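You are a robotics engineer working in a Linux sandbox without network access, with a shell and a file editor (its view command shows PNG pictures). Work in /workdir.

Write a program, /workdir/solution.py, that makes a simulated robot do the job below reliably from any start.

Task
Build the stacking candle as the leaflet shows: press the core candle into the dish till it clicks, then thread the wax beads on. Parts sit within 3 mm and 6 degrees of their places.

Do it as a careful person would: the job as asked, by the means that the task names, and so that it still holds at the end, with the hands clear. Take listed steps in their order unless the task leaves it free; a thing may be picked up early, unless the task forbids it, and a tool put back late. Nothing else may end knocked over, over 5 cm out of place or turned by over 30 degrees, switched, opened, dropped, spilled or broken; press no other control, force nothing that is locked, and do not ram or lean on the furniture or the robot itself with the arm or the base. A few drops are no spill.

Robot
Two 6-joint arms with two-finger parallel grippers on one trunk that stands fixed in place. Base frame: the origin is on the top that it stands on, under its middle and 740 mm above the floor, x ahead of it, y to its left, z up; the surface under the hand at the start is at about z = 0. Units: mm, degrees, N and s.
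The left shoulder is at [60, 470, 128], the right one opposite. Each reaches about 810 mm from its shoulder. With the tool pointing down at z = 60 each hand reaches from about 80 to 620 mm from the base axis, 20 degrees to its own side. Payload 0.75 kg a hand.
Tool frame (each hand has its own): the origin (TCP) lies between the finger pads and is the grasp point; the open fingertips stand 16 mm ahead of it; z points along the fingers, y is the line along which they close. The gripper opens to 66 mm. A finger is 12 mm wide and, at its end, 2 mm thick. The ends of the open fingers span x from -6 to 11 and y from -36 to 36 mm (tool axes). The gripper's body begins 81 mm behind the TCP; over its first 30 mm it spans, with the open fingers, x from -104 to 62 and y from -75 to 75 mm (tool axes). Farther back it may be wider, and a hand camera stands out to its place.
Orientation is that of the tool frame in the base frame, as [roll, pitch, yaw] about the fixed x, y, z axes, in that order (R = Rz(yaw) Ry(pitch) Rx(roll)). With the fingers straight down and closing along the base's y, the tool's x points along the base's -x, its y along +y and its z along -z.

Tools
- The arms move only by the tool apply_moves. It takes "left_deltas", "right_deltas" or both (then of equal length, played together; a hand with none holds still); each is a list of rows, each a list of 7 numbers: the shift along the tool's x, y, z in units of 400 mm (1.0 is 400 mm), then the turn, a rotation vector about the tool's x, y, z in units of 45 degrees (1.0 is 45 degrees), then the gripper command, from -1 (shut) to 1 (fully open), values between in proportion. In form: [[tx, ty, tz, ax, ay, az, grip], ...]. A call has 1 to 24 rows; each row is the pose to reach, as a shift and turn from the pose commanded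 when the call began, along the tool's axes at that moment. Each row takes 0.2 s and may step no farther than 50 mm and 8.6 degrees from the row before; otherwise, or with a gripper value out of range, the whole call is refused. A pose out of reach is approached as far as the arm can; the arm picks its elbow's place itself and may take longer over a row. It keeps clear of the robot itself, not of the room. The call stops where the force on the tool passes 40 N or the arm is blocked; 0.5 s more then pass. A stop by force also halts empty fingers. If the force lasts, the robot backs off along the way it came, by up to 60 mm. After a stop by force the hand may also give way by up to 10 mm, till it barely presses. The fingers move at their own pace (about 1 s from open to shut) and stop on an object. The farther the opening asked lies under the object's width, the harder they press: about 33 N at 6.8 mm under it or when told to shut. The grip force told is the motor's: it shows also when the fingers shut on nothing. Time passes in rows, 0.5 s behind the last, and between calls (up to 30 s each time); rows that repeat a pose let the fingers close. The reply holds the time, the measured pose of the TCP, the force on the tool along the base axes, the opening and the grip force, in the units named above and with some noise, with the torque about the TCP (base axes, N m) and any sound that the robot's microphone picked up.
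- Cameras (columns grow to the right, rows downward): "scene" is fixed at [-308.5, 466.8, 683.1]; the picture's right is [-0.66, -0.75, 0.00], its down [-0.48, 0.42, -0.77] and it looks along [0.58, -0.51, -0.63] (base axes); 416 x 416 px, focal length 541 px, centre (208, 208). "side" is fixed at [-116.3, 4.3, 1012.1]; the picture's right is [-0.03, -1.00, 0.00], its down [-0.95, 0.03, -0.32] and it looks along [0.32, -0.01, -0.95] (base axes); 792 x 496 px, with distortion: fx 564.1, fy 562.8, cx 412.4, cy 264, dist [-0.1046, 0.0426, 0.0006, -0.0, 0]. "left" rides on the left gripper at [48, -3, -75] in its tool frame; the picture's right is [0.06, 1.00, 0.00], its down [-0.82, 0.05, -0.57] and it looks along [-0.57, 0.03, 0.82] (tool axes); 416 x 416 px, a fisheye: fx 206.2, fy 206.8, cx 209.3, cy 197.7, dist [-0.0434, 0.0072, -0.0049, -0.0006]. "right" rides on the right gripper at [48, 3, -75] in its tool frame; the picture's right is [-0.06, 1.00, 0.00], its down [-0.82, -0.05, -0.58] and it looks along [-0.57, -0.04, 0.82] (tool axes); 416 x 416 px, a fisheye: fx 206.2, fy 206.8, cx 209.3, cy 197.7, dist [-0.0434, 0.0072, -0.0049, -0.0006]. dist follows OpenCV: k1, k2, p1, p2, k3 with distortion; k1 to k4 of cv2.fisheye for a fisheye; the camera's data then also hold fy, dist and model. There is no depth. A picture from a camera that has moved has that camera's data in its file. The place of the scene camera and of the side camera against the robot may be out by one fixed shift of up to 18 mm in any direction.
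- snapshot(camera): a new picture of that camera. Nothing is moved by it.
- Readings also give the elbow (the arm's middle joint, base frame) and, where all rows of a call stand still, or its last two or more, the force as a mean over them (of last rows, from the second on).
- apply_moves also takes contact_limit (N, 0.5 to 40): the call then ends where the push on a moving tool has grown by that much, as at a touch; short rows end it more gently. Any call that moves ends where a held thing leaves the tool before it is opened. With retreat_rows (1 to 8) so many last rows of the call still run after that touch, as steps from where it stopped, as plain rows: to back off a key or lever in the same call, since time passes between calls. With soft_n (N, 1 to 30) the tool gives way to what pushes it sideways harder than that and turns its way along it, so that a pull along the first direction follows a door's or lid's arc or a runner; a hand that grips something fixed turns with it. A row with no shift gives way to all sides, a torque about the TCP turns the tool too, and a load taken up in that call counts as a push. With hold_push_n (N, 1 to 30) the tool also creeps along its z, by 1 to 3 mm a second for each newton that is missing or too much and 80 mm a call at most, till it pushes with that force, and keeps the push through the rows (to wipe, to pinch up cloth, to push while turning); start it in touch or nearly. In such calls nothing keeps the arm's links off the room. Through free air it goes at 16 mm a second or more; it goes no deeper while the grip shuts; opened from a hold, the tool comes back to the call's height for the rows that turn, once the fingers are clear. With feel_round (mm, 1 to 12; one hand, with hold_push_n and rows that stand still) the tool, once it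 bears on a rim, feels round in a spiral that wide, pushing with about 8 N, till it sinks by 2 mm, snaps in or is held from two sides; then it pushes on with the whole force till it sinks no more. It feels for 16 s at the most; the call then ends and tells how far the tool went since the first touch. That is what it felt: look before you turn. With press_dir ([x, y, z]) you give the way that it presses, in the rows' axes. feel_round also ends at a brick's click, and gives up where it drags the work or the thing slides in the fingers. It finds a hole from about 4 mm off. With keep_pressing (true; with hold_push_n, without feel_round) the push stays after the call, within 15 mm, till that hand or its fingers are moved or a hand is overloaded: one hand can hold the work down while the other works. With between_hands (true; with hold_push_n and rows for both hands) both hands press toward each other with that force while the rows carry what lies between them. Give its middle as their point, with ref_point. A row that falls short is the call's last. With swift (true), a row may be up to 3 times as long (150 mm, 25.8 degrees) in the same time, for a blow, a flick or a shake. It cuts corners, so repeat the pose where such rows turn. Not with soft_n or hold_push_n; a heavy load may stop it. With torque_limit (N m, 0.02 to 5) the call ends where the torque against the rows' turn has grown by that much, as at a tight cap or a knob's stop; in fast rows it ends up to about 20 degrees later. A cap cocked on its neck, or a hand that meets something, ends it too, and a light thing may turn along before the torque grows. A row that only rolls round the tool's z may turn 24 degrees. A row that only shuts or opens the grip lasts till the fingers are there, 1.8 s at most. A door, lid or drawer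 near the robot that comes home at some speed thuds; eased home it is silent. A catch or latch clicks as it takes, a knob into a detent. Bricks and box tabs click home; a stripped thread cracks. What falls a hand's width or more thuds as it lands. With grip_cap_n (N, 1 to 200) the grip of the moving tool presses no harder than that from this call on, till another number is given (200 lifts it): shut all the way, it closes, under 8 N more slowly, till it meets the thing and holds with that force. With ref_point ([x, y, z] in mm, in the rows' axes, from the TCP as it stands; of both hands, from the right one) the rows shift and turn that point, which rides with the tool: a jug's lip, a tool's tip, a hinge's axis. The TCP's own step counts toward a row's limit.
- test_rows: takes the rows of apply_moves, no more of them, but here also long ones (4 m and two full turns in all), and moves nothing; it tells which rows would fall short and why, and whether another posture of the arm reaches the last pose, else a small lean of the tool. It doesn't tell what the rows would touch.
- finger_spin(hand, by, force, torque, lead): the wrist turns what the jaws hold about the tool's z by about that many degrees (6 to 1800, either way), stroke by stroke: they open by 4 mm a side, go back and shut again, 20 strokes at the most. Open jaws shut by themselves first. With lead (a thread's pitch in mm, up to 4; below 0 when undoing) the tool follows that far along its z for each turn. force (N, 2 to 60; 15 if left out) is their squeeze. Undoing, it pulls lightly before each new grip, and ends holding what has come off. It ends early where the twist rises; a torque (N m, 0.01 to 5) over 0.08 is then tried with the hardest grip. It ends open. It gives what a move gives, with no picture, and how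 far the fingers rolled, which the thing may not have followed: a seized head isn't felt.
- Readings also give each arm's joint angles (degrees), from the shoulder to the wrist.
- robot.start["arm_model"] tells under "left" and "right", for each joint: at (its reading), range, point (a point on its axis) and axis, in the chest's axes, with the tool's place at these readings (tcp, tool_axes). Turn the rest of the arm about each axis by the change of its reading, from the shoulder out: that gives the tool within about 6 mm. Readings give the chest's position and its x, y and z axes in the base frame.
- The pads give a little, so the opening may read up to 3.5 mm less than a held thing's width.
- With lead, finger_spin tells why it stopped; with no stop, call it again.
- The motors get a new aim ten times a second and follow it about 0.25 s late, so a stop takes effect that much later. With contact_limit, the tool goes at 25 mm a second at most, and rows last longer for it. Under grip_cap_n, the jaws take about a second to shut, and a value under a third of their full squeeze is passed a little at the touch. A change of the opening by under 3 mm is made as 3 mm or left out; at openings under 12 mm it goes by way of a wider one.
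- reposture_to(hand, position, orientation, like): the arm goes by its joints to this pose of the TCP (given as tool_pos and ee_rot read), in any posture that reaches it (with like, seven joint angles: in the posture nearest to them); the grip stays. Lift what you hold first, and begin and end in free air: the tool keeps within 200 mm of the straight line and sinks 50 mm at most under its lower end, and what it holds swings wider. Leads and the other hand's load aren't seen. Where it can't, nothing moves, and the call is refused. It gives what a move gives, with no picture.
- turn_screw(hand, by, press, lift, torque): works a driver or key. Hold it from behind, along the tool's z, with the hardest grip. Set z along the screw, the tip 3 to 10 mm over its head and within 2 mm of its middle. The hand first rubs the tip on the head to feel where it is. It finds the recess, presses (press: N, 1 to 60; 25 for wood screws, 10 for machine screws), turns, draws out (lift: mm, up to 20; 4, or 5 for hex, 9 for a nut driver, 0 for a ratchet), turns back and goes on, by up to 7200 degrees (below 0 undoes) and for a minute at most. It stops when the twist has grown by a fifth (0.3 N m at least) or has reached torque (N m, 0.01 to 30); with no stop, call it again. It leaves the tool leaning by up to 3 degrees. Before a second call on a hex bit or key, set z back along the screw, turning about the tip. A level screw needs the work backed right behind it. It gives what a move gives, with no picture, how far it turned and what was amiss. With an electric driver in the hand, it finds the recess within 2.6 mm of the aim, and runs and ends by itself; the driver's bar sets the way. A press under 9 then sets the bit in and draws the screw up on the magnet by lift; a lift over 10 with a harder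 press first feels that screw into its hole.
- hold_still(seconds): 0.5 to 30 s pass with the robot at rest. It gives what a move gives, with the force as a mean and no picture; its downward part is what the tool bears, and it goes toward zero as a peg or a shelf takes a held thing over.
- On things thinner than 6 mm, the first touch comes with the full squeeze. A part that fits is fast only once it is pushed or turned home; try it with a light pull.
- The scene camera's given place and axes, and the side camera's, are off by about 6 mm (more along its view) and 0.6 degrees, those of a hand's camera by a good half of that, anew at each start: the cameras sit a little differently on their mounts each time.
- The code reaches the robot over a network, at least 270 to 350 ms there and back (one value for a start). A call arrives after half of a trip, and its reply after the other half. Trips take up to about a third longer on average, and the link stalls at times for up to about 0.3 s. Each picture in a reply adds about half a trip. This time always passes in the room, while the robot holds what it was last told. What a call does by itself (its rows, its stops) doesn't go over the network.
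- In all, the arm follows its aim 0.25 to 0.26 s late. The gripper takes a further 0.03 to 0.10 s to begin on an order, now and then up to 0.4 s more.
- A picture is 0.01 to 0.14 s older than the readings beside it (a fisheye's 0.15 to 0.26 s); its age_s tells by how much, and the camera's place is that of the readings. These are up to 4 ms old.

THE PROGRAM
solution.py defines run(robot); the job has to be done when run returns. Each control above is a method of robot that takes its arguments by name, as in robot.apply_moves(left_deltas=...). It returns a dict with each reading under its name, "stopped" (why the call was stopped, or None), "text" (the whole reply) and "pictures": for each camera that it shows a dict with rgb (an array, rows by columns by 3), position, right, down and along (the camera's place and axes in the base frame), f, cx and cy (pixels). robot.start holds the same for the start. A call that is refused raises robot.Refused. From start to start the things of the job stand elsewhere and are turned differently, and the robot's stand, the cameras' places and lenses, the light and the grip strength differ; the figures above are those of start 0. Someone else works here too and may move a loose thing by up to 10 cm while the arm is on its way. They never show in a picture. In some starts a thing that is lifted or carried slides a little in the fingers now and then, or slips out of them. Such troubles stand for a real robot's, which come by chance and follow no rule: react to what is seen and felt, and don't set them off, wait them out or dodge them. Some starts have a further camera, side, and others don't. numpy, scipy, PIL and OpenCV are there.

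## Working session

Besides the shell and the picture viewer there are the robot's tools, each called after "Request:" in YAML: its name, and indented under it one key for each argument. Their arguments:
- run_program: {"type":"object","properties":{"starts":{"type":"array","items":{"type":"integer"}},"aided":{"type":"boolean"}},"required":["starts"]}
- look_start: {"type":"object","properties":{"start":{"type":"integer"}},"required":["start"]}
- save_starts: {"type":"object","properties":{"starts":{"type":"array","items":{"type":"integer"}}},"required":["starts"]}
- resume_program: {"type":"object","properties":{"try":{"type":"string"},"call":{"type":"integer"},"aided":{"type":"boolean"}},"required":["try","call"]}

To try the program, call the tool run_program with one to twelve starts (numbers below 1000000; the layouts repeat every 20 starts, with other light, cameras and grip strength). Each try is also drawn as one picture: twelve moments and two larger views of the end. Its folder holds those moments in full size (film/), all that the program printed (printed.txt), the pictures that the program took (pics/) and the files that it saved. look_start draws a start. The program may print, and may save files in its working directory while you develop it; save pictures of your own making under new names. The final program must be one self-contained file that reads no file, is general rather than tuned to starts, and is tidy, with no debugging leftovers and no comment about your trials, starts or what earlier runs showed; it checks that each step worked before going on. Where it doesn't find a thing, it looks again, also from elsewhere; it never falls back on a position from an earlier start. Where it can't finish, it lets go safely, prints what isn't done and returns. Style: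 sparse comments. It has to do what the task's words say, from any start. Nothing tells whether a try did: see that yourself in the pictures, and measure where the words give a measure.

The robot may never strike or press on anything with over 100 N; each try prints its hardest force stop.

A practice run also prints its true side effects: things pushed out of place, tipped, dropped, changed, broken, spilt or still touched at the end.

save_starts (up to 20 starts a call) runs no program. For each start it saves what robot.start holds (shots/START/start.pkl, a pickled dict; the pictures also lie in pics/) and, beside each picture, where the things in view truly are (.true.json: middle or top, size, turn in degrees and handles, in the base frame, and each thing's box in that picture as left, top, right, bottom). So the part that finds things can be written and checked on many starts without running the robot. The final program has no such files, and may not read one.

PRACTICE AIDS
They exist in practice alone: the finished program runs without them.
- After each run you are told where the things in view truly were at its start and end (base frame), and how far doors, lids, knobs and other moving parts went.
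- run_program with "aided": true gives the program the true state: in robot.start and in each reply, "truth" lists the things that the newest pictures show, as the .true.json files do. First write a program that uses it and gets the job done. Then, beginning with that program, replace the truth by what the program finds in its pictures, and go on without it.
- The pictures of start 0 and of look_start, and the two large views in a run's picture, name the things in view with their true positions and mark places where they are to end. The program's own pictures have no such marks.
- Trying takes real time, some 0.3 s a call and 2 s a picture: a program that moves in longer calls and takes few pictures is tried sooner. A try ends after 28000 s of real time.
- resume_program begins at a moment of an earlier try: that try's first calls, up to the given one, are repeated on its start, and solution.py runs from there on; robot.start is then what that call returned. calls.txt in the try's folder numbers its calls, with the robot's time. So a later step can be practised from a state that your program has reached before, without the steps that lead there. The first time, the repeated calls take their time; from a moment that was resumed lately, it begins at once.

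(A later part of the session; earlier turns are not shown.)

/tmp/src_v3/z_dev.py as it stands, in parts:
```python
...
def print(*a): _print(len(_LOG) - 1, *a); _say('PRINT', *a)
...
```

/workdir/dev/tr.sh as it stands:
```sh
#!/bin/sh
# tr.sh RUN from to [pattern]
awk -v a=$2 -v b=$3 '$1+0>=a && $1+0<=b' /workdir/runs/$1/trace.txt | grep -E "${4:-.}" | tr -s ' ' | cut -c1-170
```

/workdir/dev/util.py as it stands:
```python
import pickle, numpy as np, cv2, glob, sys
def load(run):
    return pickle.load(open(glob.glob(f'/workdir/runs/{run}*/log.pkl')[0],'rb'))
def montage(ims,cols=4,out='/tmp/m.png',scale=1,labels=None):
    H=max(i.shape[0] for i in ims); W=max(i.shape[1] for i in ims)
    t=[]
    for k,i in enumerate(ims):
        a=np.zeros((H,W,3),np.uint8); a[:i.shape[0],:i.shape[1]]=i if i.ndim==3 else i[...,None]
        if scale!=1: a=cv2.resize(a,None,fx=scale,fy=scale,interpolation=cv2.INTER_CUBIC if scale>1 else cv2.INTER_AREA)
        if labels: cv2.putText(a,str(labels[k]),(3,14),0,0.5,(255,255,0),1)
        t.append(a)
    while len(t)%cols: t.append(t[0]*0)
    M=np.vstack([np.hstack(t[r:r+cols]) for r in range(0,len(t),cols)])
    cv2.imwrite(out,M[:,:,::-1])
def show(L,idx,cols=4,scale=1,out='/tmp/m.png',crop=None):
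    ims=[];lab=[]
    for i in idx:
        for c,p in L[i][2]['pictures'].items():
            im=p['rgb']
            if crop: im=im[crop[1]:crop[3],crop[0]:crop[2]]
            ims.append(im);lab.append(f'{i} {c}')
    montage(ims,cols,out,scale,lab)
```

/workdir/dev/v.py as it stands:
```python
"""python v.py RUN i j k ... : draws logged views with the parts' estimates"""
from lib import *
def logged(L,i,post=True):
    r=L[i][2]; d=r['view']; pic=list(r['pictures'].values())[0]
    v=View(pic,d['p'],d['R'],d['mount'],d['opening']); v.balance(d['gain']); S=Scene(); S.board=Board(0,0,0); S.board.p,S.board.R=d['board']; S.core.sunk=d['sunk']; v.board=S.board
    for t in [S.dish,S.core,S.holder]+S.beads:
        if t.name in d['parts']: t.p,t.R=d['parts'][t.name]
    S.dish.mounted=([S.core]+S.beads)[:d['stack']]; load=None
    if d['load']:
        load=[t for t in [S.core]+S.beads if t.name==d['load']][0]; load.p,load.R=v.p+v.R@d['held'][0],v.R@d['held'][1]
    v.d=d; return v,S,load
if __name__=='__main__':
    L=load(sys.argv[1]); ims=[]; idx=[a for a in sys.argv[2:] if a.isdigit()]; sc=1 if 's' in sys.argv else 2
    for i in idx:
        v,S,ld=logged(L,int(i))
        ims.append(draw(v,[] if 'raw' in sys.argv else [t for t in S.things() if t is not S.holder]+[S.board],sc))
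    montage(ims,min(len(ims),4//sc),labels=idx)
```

View /tmp/m.png

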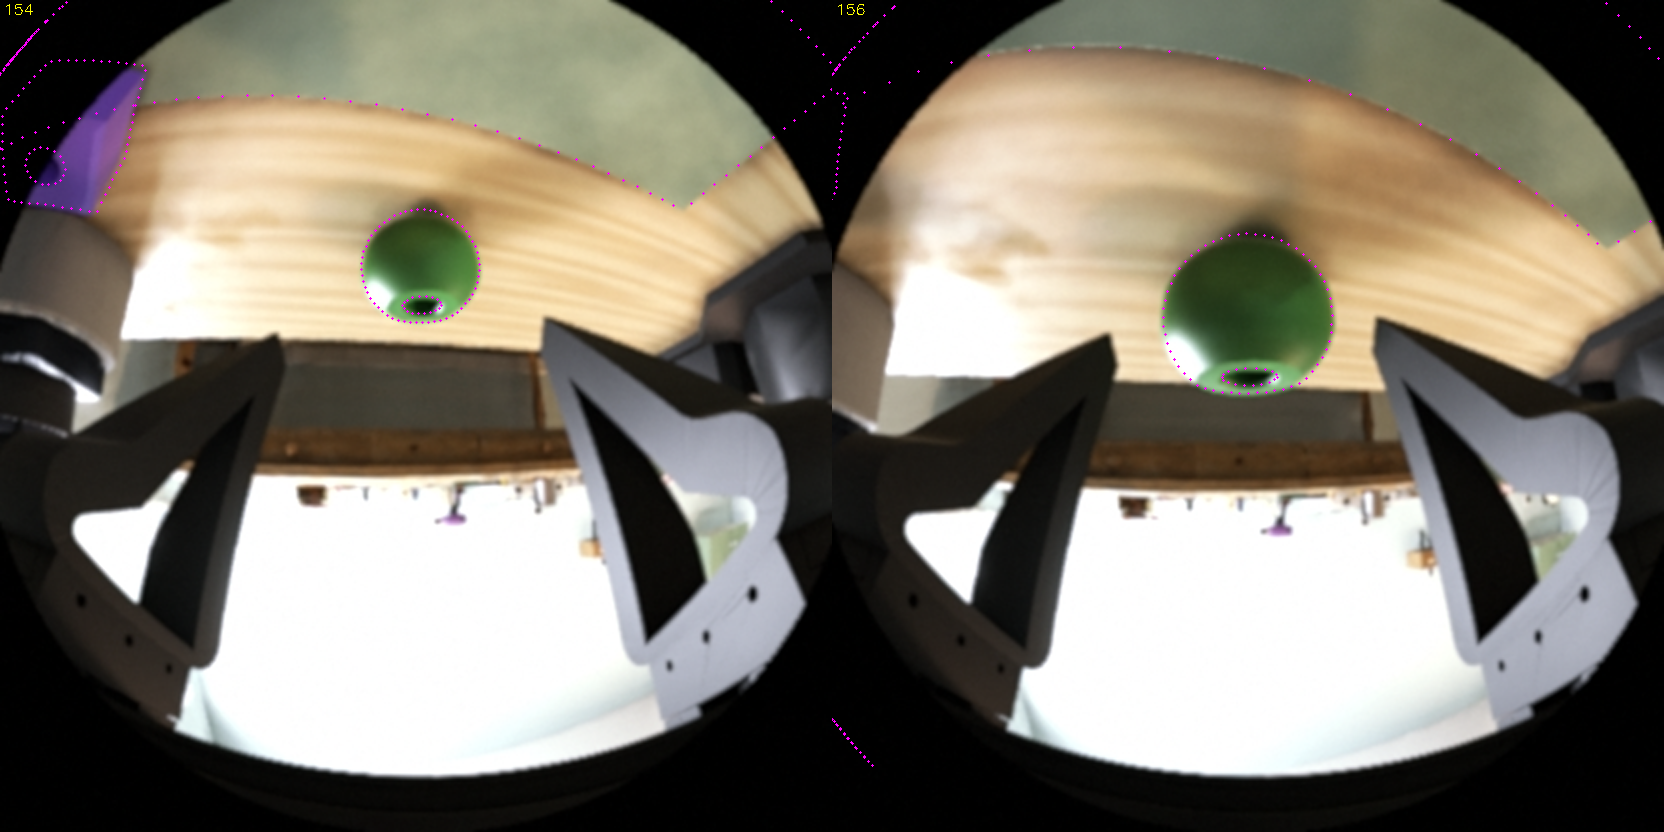

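```bash
cd /workdir/dev; cat > t28.py <<'EOF'
from lib import *
for run in sorted(glob.glob('/workdir/runs/01[6-9]*')+glob.glob('/workdir/runs/0[2-9]*')):
    L=pickle.load(open(run+'/log.pkl','rb')); t0={}; last={}
    for i,(n,k,r) in enumerate(L):
        if 'clock' not in r: continue
        for h in('left','right'):
            g=r.get(h+'_grip_force',0)
            if g>10 and h not in t0: t0[h]=(r['clock'],i)
            if r.get('stopped') and 'left the tool' in r['stopped'] and h+' hand' in r['stopped']: print(run[-12:],i,h,'held since',t0.get(h),'now',r['clock'],r[h+'_tool_pos'],'before',last[h],r[h+'_gripper_width'],g)
            if g<3: t0.pop(h,None)
            last[h]=r[h+'_tool_pos']
EOF
python t28.py; grep -h " held " /workdir/runs/018_start1{06,10,12}/trace.txt | tr -s ' ' | cut -c1-60 | awk '{k=$3; if(k!=p) printf "\n%s: ", k; p=k; printf "%s %s %s %s %s| ", $1,$5,$6,$7,$8}' | cut -c1-230
```

```text
/017_start63 123 right held since (219.3, 119) now 228.8 [261.7, -167.9, 150.2] before [252.0, -265.6, 90.0] 0.0 23.9
018_start106 179 left held since (384.6, 178) now 387.4 [345.0, 358.2, 48.9] before [345.2, 358.3, 24.0] 0.0 17.2
018_start110 247 left held since (508.6, 246) now 511.2 [110.4, 317.5, 47.2] before [109.7, 319.2, 24.2] 0.0 26.0
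018_start110 315 left held since (583.4, 280) now 681.7 [320.5, 265.1, 314.6] before [335.3, 288.9, 316.5] 0.0 25.5
018_start112 89 right held since (175.7, 85) now 184.7 [299.6, -129.4, 179.3] before [300.9, -154.9, 84.8] 0.0 23.2

core: 40 0.97 [14.5 0.2 21.7]| 43 0.90 [14.4 0.2 21.4]| 47 0.93 [14.5 0.2 21.4]| 51 0.93 [14.6 0.3 21.4]| 
pink: 79 0.88 [3.3 0. 7.8]| 83 0.80 [ 3.5 -0.| 87 0.79 [ 3.6 -0.| 
yellow: 111 [3.7 0.3 8.9] lean| 114 [3.7 0.3 9.2] lean| 118 [3.6 0.3 9.3] lean| 
green: 143 [ 5.4 -0.1 8.4]| 147 [ 6. -0. 8.9]| 151 [ 6.3 -0. 8.6]| 155 [6.4 0.1 8.4] lean| 
stopped: 179 row 8 (left hand):| 
white: 213 [5.2 0.4 9.6] lean| 220 [5.2 0.3 9.7] lean| 224 [5.2 0.4 9.7] lean| 
purple: 293 [ 6.7 -1.5 0.3]| 298 [ 4.7 -1.5 3.3]| 302 [ 3.8 -2.4 3.7]| 306 [ 4.4 -2.7 2.9]| 313 [ 3.9 -2.7 3.5]| 320 [ 1.6 0.5 12.7]| 323 [ 1.6 0.5 12.5]| 327 [ 3.1 -0. 11.2]| 331 [ 3.2 -0.2 11.2]| 
orange: 355 [ 4.6 0.4 10.7]| 359 [ 5.3 0.4 11.6]| 363 [ 5.3 0.4 11.9]| 
blue: 385 0.77 [1.6 0.2 4.7]| 389 0.72 [1.6 0.3 4.6]| 393 0.73 [1.6 0.3 4.6]| 
core: 40 0.95 [15.6 0.4 23.4]| 43 0.93 [15.3 0.4 22.9]| 45 0.95 [15.3 0.4 22.7]| 49 0.94 [15.2 0.4 22.8]| 52 0.97 [15.1 0.5 22.8]| 
pink: 78 0.85 [ 3.6 -0.3| 81 0.76 [ 3.8 -0.6| 85 0.77 [ 3.8 -0.5| 
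yellow: 112 [4.4 0.5 8.3] lean| 115 [4.4 0.4 8.6] lean| 119 [4.3 0.4 8.5] lean| 123 [4.4 0.3 8.5] lean| 
green: 150 [ 2.5 -1. 10.| 153 [ 3.2 -0.6 8.7]| 157 [ 3.4 -0.6 8.4]| 161 [ 3.4 -0.5 8.4]| 
white: 185 [ 6.9 0.4 11.| 189 [ 7.9 0.6 10.3]| 191 [ 8. 0.6 10.3]| 
purple: 215 [ 4.7 -0.1 6.9]| 220 [ 4.7 -0.2 6.9]| 222 [ 4.6 -0.3 6.9]| 
stopped: 247 row 7 (left hand):| 
orange: 283 [ 3. 0.3 10.4]| 287 [ 2.5 0.5 10.9]| 299 [ 2.1 0.5 13.3]| 311 [ 1.1 0.6 19.2]| 
stopped: 315 row 5 (left hand):| 
orange: 344 [5.1 0.6 9.3] lean| 349 [5.2 0.5 9.4] lean| 353 [5. 0.4 9.6] lean| 
blue: 377 0.66 [ 2. -0.1| 380 0.76 [ 1.8 -0.| 382 0.76 [ 1.7 -0.1| 
core: 41 0.88 [14.3 -0. 22.8]| 44 0.96 [14.5 0. 23.3]| 48 0.97 [14.4 -0. 23.3]| 52 0.98 [14.4 -0. 23.4]| 56 0.99 [14.3 0. 23.4]| 60 0.98 [14.4 0. 23.3]| 
pink: 88 0.82 [ 4.5 -0.1| 
stopped: 89 row 9 (right hand):| 
pink: 117 0.83 [4.3 0. 8.3]| 120 0.81 [4.5 0.2 8.2]| 124 0.79 [4.5 0.3 8.2]| 
yellow: 150 [3.4 0.2 8.3] lean| 154 [3.5 0.1 8.6] lean| 158 [3.5 0.2 8.6] lean| 
green: 187 [ 1.4 0. 12.| 191 [ 1.7 0.1 11.3]| 195 [ 1.8 0.2 11.| 
white: 220 [ 4.3 0.3 11.3]| 224 [ 5.9 0.3 13.| 228 [ 5.9 0.4 13.1]| 
purple: 253 [3.4 0.1 7.8] lean| 257 [3.3 0.1 8.1] lean| 261 [3.3 0.1 8.2] lean| 
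orange: 284 [ 5.1 0.2 10.7]| 288 [ 7.5 0.3 14.7]| 292 [ 7.5 0.2 15.| 295 [ 7.4 0.2 15.1]| 
blue: 319 0.89 [-1. 0.3 5.3]| 324 0.87 [-1.4 0.5 8.2]| 328 0.86 [-1.5 0.5 8.4]| 
```

```bash
cd /workdir/dev; sh tr.sh 018_start110 280 316 'look|held|dish|PRINT' ; sh tr.sh 018_start106 285 336 'look|held|dish|PRINT|exam|grip|plan|seat'; python v.py 018_start110 287 299 311 349 s; cp /tmp/m.png /tmp/m1.png; python v.py 018_start106 290 293 302 320 s; python -c "
from PIL import Image
a,b=Image.open('/tmp/m1.png'),Image.open('/tmp/m.png'); c=Image.new('RGB',(a.width,a.height+b.height)); c.paste(a,(0,0)); c.paste(b,(0,a.height)); c.save('/tmp/m.png')"
```

```text
 283 look l ok [ 83.8 302.8 74.3] az 104 t 40 shift [ 0.2 -0.1 0.2]
 283 held orange 0.71 [ 3. 0.3 10.4] lean 4.5 err [1.9 1.7 1.4] tilt 5/0 true [107. 318. 67.]
 287 look l ok [250.7 47.9 260.2] az -10 t 44 shift [ 0.1 -0.2 -0. ]
 287 held orange 0.57 [ 2.5 0.5 10.9] lean 1.0 err [-1. -0.2 1.2] tilt 1/4 true [272. 44. 253.]
 287 dish False 0.49 9.29 [260.5 47.4 41. ] err [-0.2 0.4 -0. ] tilt 0/0 true [272. 45. 26.] miss [ -0.6 -1.7 205.2]
 291 look l ok [309.7 290.5 315.8] az 85 t 0 shift [ 0.3 -0.1 0.3]
 293 look l ok [200.3 151.3 310.4] az 138 t 0 shift [0.1 0. 0.1]
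 296 look l ok [189.8 241.7 311.4] az -35 t 0 shift [-0.2 -0.3 0.2]
 296 seek dish True [0.02, 0.53, 0.07] [259.9 48.3 41. ] err [-0.8 1.4 -0. ] tilt 0/0 true [272. 45. 26.]
 299 look l ok [250.4 50.4 262.2] az -10 t 43 shift [0.2 0.2 0.1]
 299 held orange 0.55 [ 2.1 0.5 13.3] lean 0.1 err [-0.9 0. 1.9] tilt 0/4 true [273. 46. 252.]
 299 dish False 0.49 9.79 [259.9 48.3 41. ] err [-0.8 1.4 -0. ] tilt 0/0 true [272. 45. 26.] miss [ 0.9 -0.4 204.9]
 303 look l ok [309.9 290.3 315.9] az 25 t 0 shift [ 0.3 0.2 -0.3]
 305 look l ok [198.9 152. 309.6] az 109 t 0 shift [0. 0. 0.1]
 308 look l ok [189.8 241.8 311. ] az -70 t 0 shift [-0.3 -0. 0.2]
 308 seek dish True [0.03, 0.06, 0.49] [259.7 48.4 40.9] err [-1. 1.4 -0.1] tilt 0/0 true [272. 45. 26.]
 311 look l ok [249.3 51.4 262.5] az -10 t 43 shift [0.3 0. 0. ]
 311 held orange 0.59 [ 1.1 0.6 19.2] lean 1.3 err [-0.9 0.4 2.1] tilt 1/5 true [275. 46. 247.]
 311 dish False 0.70 14.03 [259.7 48.4 41. ] err [-1. 1.4 -0. ] tilt 0/0 true [272. 45. 26.] miss [ 3.3 0.1 200.1]
 314 look l ok [311.4 290.2 317.5] az -6 t 1 shift [ 0.3 0.1 -0.2]
 315 STOP stopped in row 5 (left hand): the held thing left the tool; the commanded pose is now the measured one
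 315 PRINT Mishap: the orange disc bead left the fingers.
 286 look r ok [ 277. -233.2 31.5] az -59 t 49 shift [-0. -0.1 -0.2]
 286 examine purple 0.46 err [0.1 0.6 0.4] tilt 19/36 true [ 278. -249. 20.]
 289 look r ok [ 275.2 -229. 28.3] az -54 t 48 shift [-0. 0.1 -0.2]
 289 examine purple 0.45 err [0.5 1.9 0.2] tilt 21/36 true [ 278. -249. 20.]
 290 grip 0 36.20
 293 look r ok [ 274.6 -228.1 88.2] az -54 t 48 shift [-0. 0. -0.]
 293 held purple 0.52 [ 6.7 -1.5 0.3] lean 15.3 err [-6.6 7.8 3. ] tilt 15/34 true [ 278. -248. 80.]
 298 look r ok [273.4 61.2 267. ] az 98 t 61 shift [-0.8 -0.4 0.1]
 298 held purple 0.48 [ 4.7 -1.5 3.3] lean 1.3 err [ 1.5 -6.6 1.1] tilt 1/19 true [270. 53. 260.]
 298 dish True 0.90 52.83 [275. 59.6 41.3] err [-0.9 1. 0.3] tilt 0/0 true [273. 43. 26.] miss [ -0.7 2.1 206.8]
 302 look r ok [277.1 59.3 261.8] az 97 t 62 shift [ 0.2 -0. -0.1]
 302 held purple 0.46 [ 3.8 -2.4 3.7] lean 1.9 err [ 3.1 -5.5 1.6] tilt 2/18 true [273. 51. 255.]
 302 dish True 0.88 57.96 [275.6 60.2 41.5] err [-0.4 1.6 0.5] tilt 0/0 true [273. 43. 26.] miss [ 3.6 1.3 202.2]
 306 look r ok [273.1 59.1 258.5] az 98 t 60 shift [ 0.1 -0.1 -0.1]
 306 held purple 0.55 [ 4.4 -2.7 2.9] lean 0.3 err [ 3.4 -6.9 2. ] tilt 0/20 true [269. 51. 251.]
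 306 dish True 0.76 55.02 [275.6 58.3 41.2] err [-0.4 -0.3 0.2] tilt 0/0 true [273. 43. 26.] miss [ -0.2 1.4 198.9]
 313 look r ok [273.4 57.4 259.2] az 98 t 60 shift [ 0.1 -0.1 0.1]
 313 held purple 0.51 [ 3.9 -2.7 3.5] lean 0.4 err [ 3.7 -5.8 1.9] tilt 0/19 true [269. 49. 252.]
 313 dish True 0.84 59.13 [275.3 59.6 41.3] err [-0.6 1. 0.3] tilt 0/0 true [273. 43. 26.] miss [ 0.2 -0.9 199.5]
 320 look r ok [272.9 56.5 256.2] az 98 t 60 shift [ 0. -0.1 0.1]
 320 held purple 0.67 [ 1.6 0.5 12.7] lean 15.0 err [-0.1 3. 1.5] tilt 15/19 true [268. 48. 247.]
 320 dish True 0.88 68.88 [274.9 60.3 41.5] err [-0. 1.8 0.5] tilt 0/0 true [272. 43. 26.] miss [ -4.1 2.9 194.4]
 323 look r ok [276.5 48.9 259.9] az 97 t 75 shift [ 0.3 0.1 -0. ]
 323 held purple 0.62 [ 1.6 0.5 12.5] lean 0.9 err [-0.5 1.9 1.2] tilt 1/4 true [272. 43. 254.]
 323 dish True 0.92 61.75 [275.2 57.7 41.3] err [ 0.3 -0.8 0.3] tilt 0/0 true [272. 43. 26.] miss [ -0.9 2.7 200.9]
 327 look r ok [277.4 47.1 261.9] az 96 t 76 shift [0. 0.1 0.1]
 327 held purple 0.76 [ 3.1 -0. 11.2] lean 1.0 err [-0.6 0.5 0.1] tilt 1/3 true [274. 41. 256.]
 327 dish True 0.87 52.78 [274.8 57. 41.2] err [-0.2 -1.6 0.2] tilt 0/0 true [272. 43. 26.] miss [ 1.5 -0.1 201.9]
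 331 look r ok [277. 47.6 261.1] az 96 t 77 shift [ 0. -0.1 -0.1]
 331 held purple 0.77 [ 3.2 -0.2 11.2] lean 0.6 err [0.2 0.1 0.4] tilt 1/1 true [273. 42. 255.]
 331 dish True 0.88 56.08 [274.8 56.7 41.2] err [-0.1 -1.9 0.2] tilt 0/0 true [272. 43. 26.] miss [ 1.4 0.9 201.2]Traceback (most recent call last):
  File "/workdir/dev/v.py", line 15, in <module>
    v,S,ld=logged(L,int(i))
           ~~~~~~^^^^^^^^^^
  File "/workdir/dev/v.py", line 4, in logged
    r=L[i][2]; d=r['view']; pic=list(r['pictures'].values())[0]
                 ~^^^^^^^^
KeyError: 'view'
```

View /tmp/m.png

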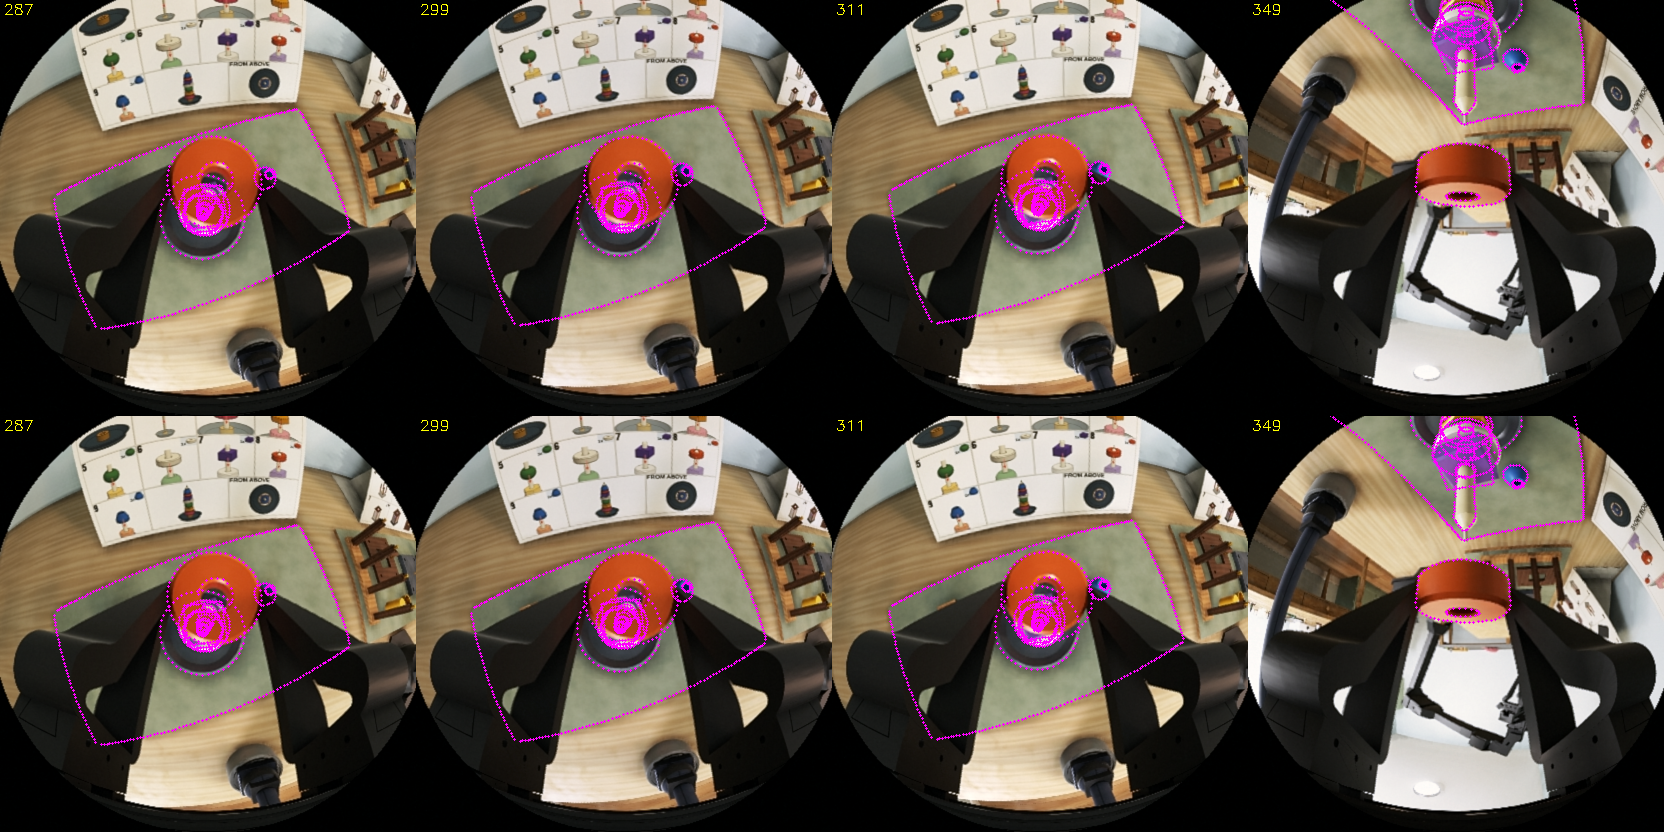

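```bash
cd /workdir/dev; sh tr.sh 018_start106 262 289 'look|exam|update|plan'; python v.py 018_start106 289 293 302 320; cat vb.py util.py | head -60
```

```text
 264 look r ok [ 257.2 -220.8 99.4] az -37 t 19 shift [ 0. -0.3 -0.2]
 264 update purple True err [-0. -0.3 -0.5] tilt 36/36 true [ 278. -249. 20.]
 264 plan purple right [3.5 0. 9.5] tilt 55
 266 look r ok [ 261.5 -213.7 99. ] az -54 t 20 shift [-0.1 0.4 -0.1]
 266 examine purple 0.81 err [ 0. -0.5 -0.7] tilt 36/36 true [ 278. -249. 20.]
 268 look r ok [ 274.1 -228.3 50. ] az -53 t 20 shift [-0.1 -0. -0.1]
 268 examine purple 0.35 err [-2. 1.6 -7. ] tilt 0/36 true [ 278. -249. 20.]
 270 look r ok [ 258.6 -207.1 121.7] az -53 t 20 shift [0.1 0.1 0.1]
 270 update purple True err [ 0.3 -1.1 -1.1] tilt 35/36 true [ 278. -249. 20.]
 270 plan purple right [3.5 0. 9.5] tilt 55
 272 look r ok [ 263.7 -213.1 98.4] az -55 t 20 shift [-0.1 -0. -0. ]
 272 examine purple 0.79 err [-0.2 -0.6 -0.6] tilt 36/36 true [ 278. -249. 20.]
 274 look r ok [ 274.3 -229.2 50.6] az -57 t 20 shift [-0.2 0. -0. ]
 274 examine purple 0.35 err [-1.8 -1.3 -0.8] tilt 21/36 true [ 278. -249. 20.]
 277 look r ok [ 275.7 -232.5 28.6] az -68 t 34 shift [ 0. 0. -0.1]
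 277 examine purple 0.18 err [-0.1 -0. -0.7] tilt 17/36 true [ 278. -249. 20.]
 279 look r ok [ 260.2 -193.8 88.4] az -69 t 34 shift [ 0. -0.3 -0.1]
 279 update purple True err [ 0.3 -2.9 -1.1] tilt 30/36 true [ 278. -249. 20.]
 279 plan purple right [3.5 0. 9.5] tilt 65
 281 look r ok [ 255.2 -198.1 90.3] az -58 t 34 shift [-0.1 -0. -0.1]
 281 examine purple 0.67 err [-0.7 -1.2 -0.7] tilt 29/36 true [ 278. -249. 20.]
 283 look r ok [ 270.7 -220.5 46.8] az -64 t 36 shift [ 0. 0.1 -0.2]
 283 examine purple 0.50 err [ 1.4 -2.4 1.9] tilt 17/36 true [ 278. -249. 20.]
 286 look r ok [ 277. -233.2 31.5] az -59 t 49 shift [-0. -0.1 -0.2]
 286 examine purple 0.46 err [0.1 0.6 0.4] tilt 19/36 true [ 278. -249. 20.]
 289 look r ok [ 275.2 -229. 28.3] az -54 t 48 shift [-0. 0.1 -0.2]
 289 examine purple 0.45 err [0.5 1.9 0.2] tilt 21/36 true [ 278. -249. 20.]
"""zoomed overlays after refit: vb.py name RUN:i ..."""
from v import *
ims=[];lab=[]
for a in sys.argv[2:]:
    run,i=a.split(':'); L=load(run); v,S,ld=logged(L,int(i))
    part=[t for t in [S.core,S.dish]+S.beads if t.name.startswith(sys.argv[1])][0]
    sh=S.examine_held(part,v) if ld is part else S.examine(part,[v],6)
    im=cv2.resize((255*(v.rgb/255)**.7).clip(0,255).astype('u1'),None,fx=3,fy=3,interpolation=cv2.INTER_CUBIC)
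    for X,n,c in part.outlines(v):
        off,cl,vis=find_edges(v,X,n,c,3)
        for u,nn,o,k in zip(v.project(X),n,off,cl):
            cv2.circle(im,tuple(((u+.5)*3-.5).round().astype(int).tolist()),1,(255,0,255),-1)
            if k>.3: cv2.circle(im,tuple(((u+nn*o+.5)*3-.5).round().astype(int).tolist()),1,(0,255,255),-1)
    c=(v.project(part.p)*3).astype(int).clip(190,None)
    ims.append(im[c[1]-190:c[1]+190,c[0]-190:c[0]+190]); lab.append(f'{a[4:]} {sh:.2f} {angle(part.R[:,2],UP):.0f}')
montage(ims,4,labels=lab)
import pickle, numpy as np, cv2, glob, sys
def load(run):
    return pickle.load(open(glob.glob(f'/workdir/runs/{run}*/log.pkl')[0],'rb'))
def montage(ims,cols=4,out='/tmp/m.png',scale=1,labels=None):
    H=max(i.shape[0] for i in ims); W=max(i.shape[1] for i in ims)
    t=[]
    for k,i in enumerate(ims):
        a=np.zeros((H,W,3),np.uint8); a[:i.shape[0],:i.shape[1]]=i if i.ndim==3 else i[...,None]
        if scale!=1: a=cv2.resize(a,None,fx=scale,fy=scale,interpolation=cv2.INTER_CUBIC if scale>1 else cv2.INTER_AREA)
        if labels: cv2.putText(a,str(labels[k]),(3,14),0,0.5,(255,255,0),1)
        t.append(a)
    while len(t)%cols: t.append(t[0]*0)
    M=np.vstack([np.hstack(t[r:r+cols]) for r in range(0,len(t),cols)])
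    cv2.imwrite(out,M[:,:,::-1])
def show(L,idx,cols=4,scale=1,out='/tmp/m.png',crop=None):
    ims=[];lab=[]
    for i in idx:
        for c,p in L[i][2]['pictures'].items():
            im=p['rgb']
            if crop: im=im[crop[1]:crop[3],crop[0]:crop[2]]
            ims.append(im);lab.append(f'{i} {c}')
    montage(ims,cols,out,scale,lab)
```

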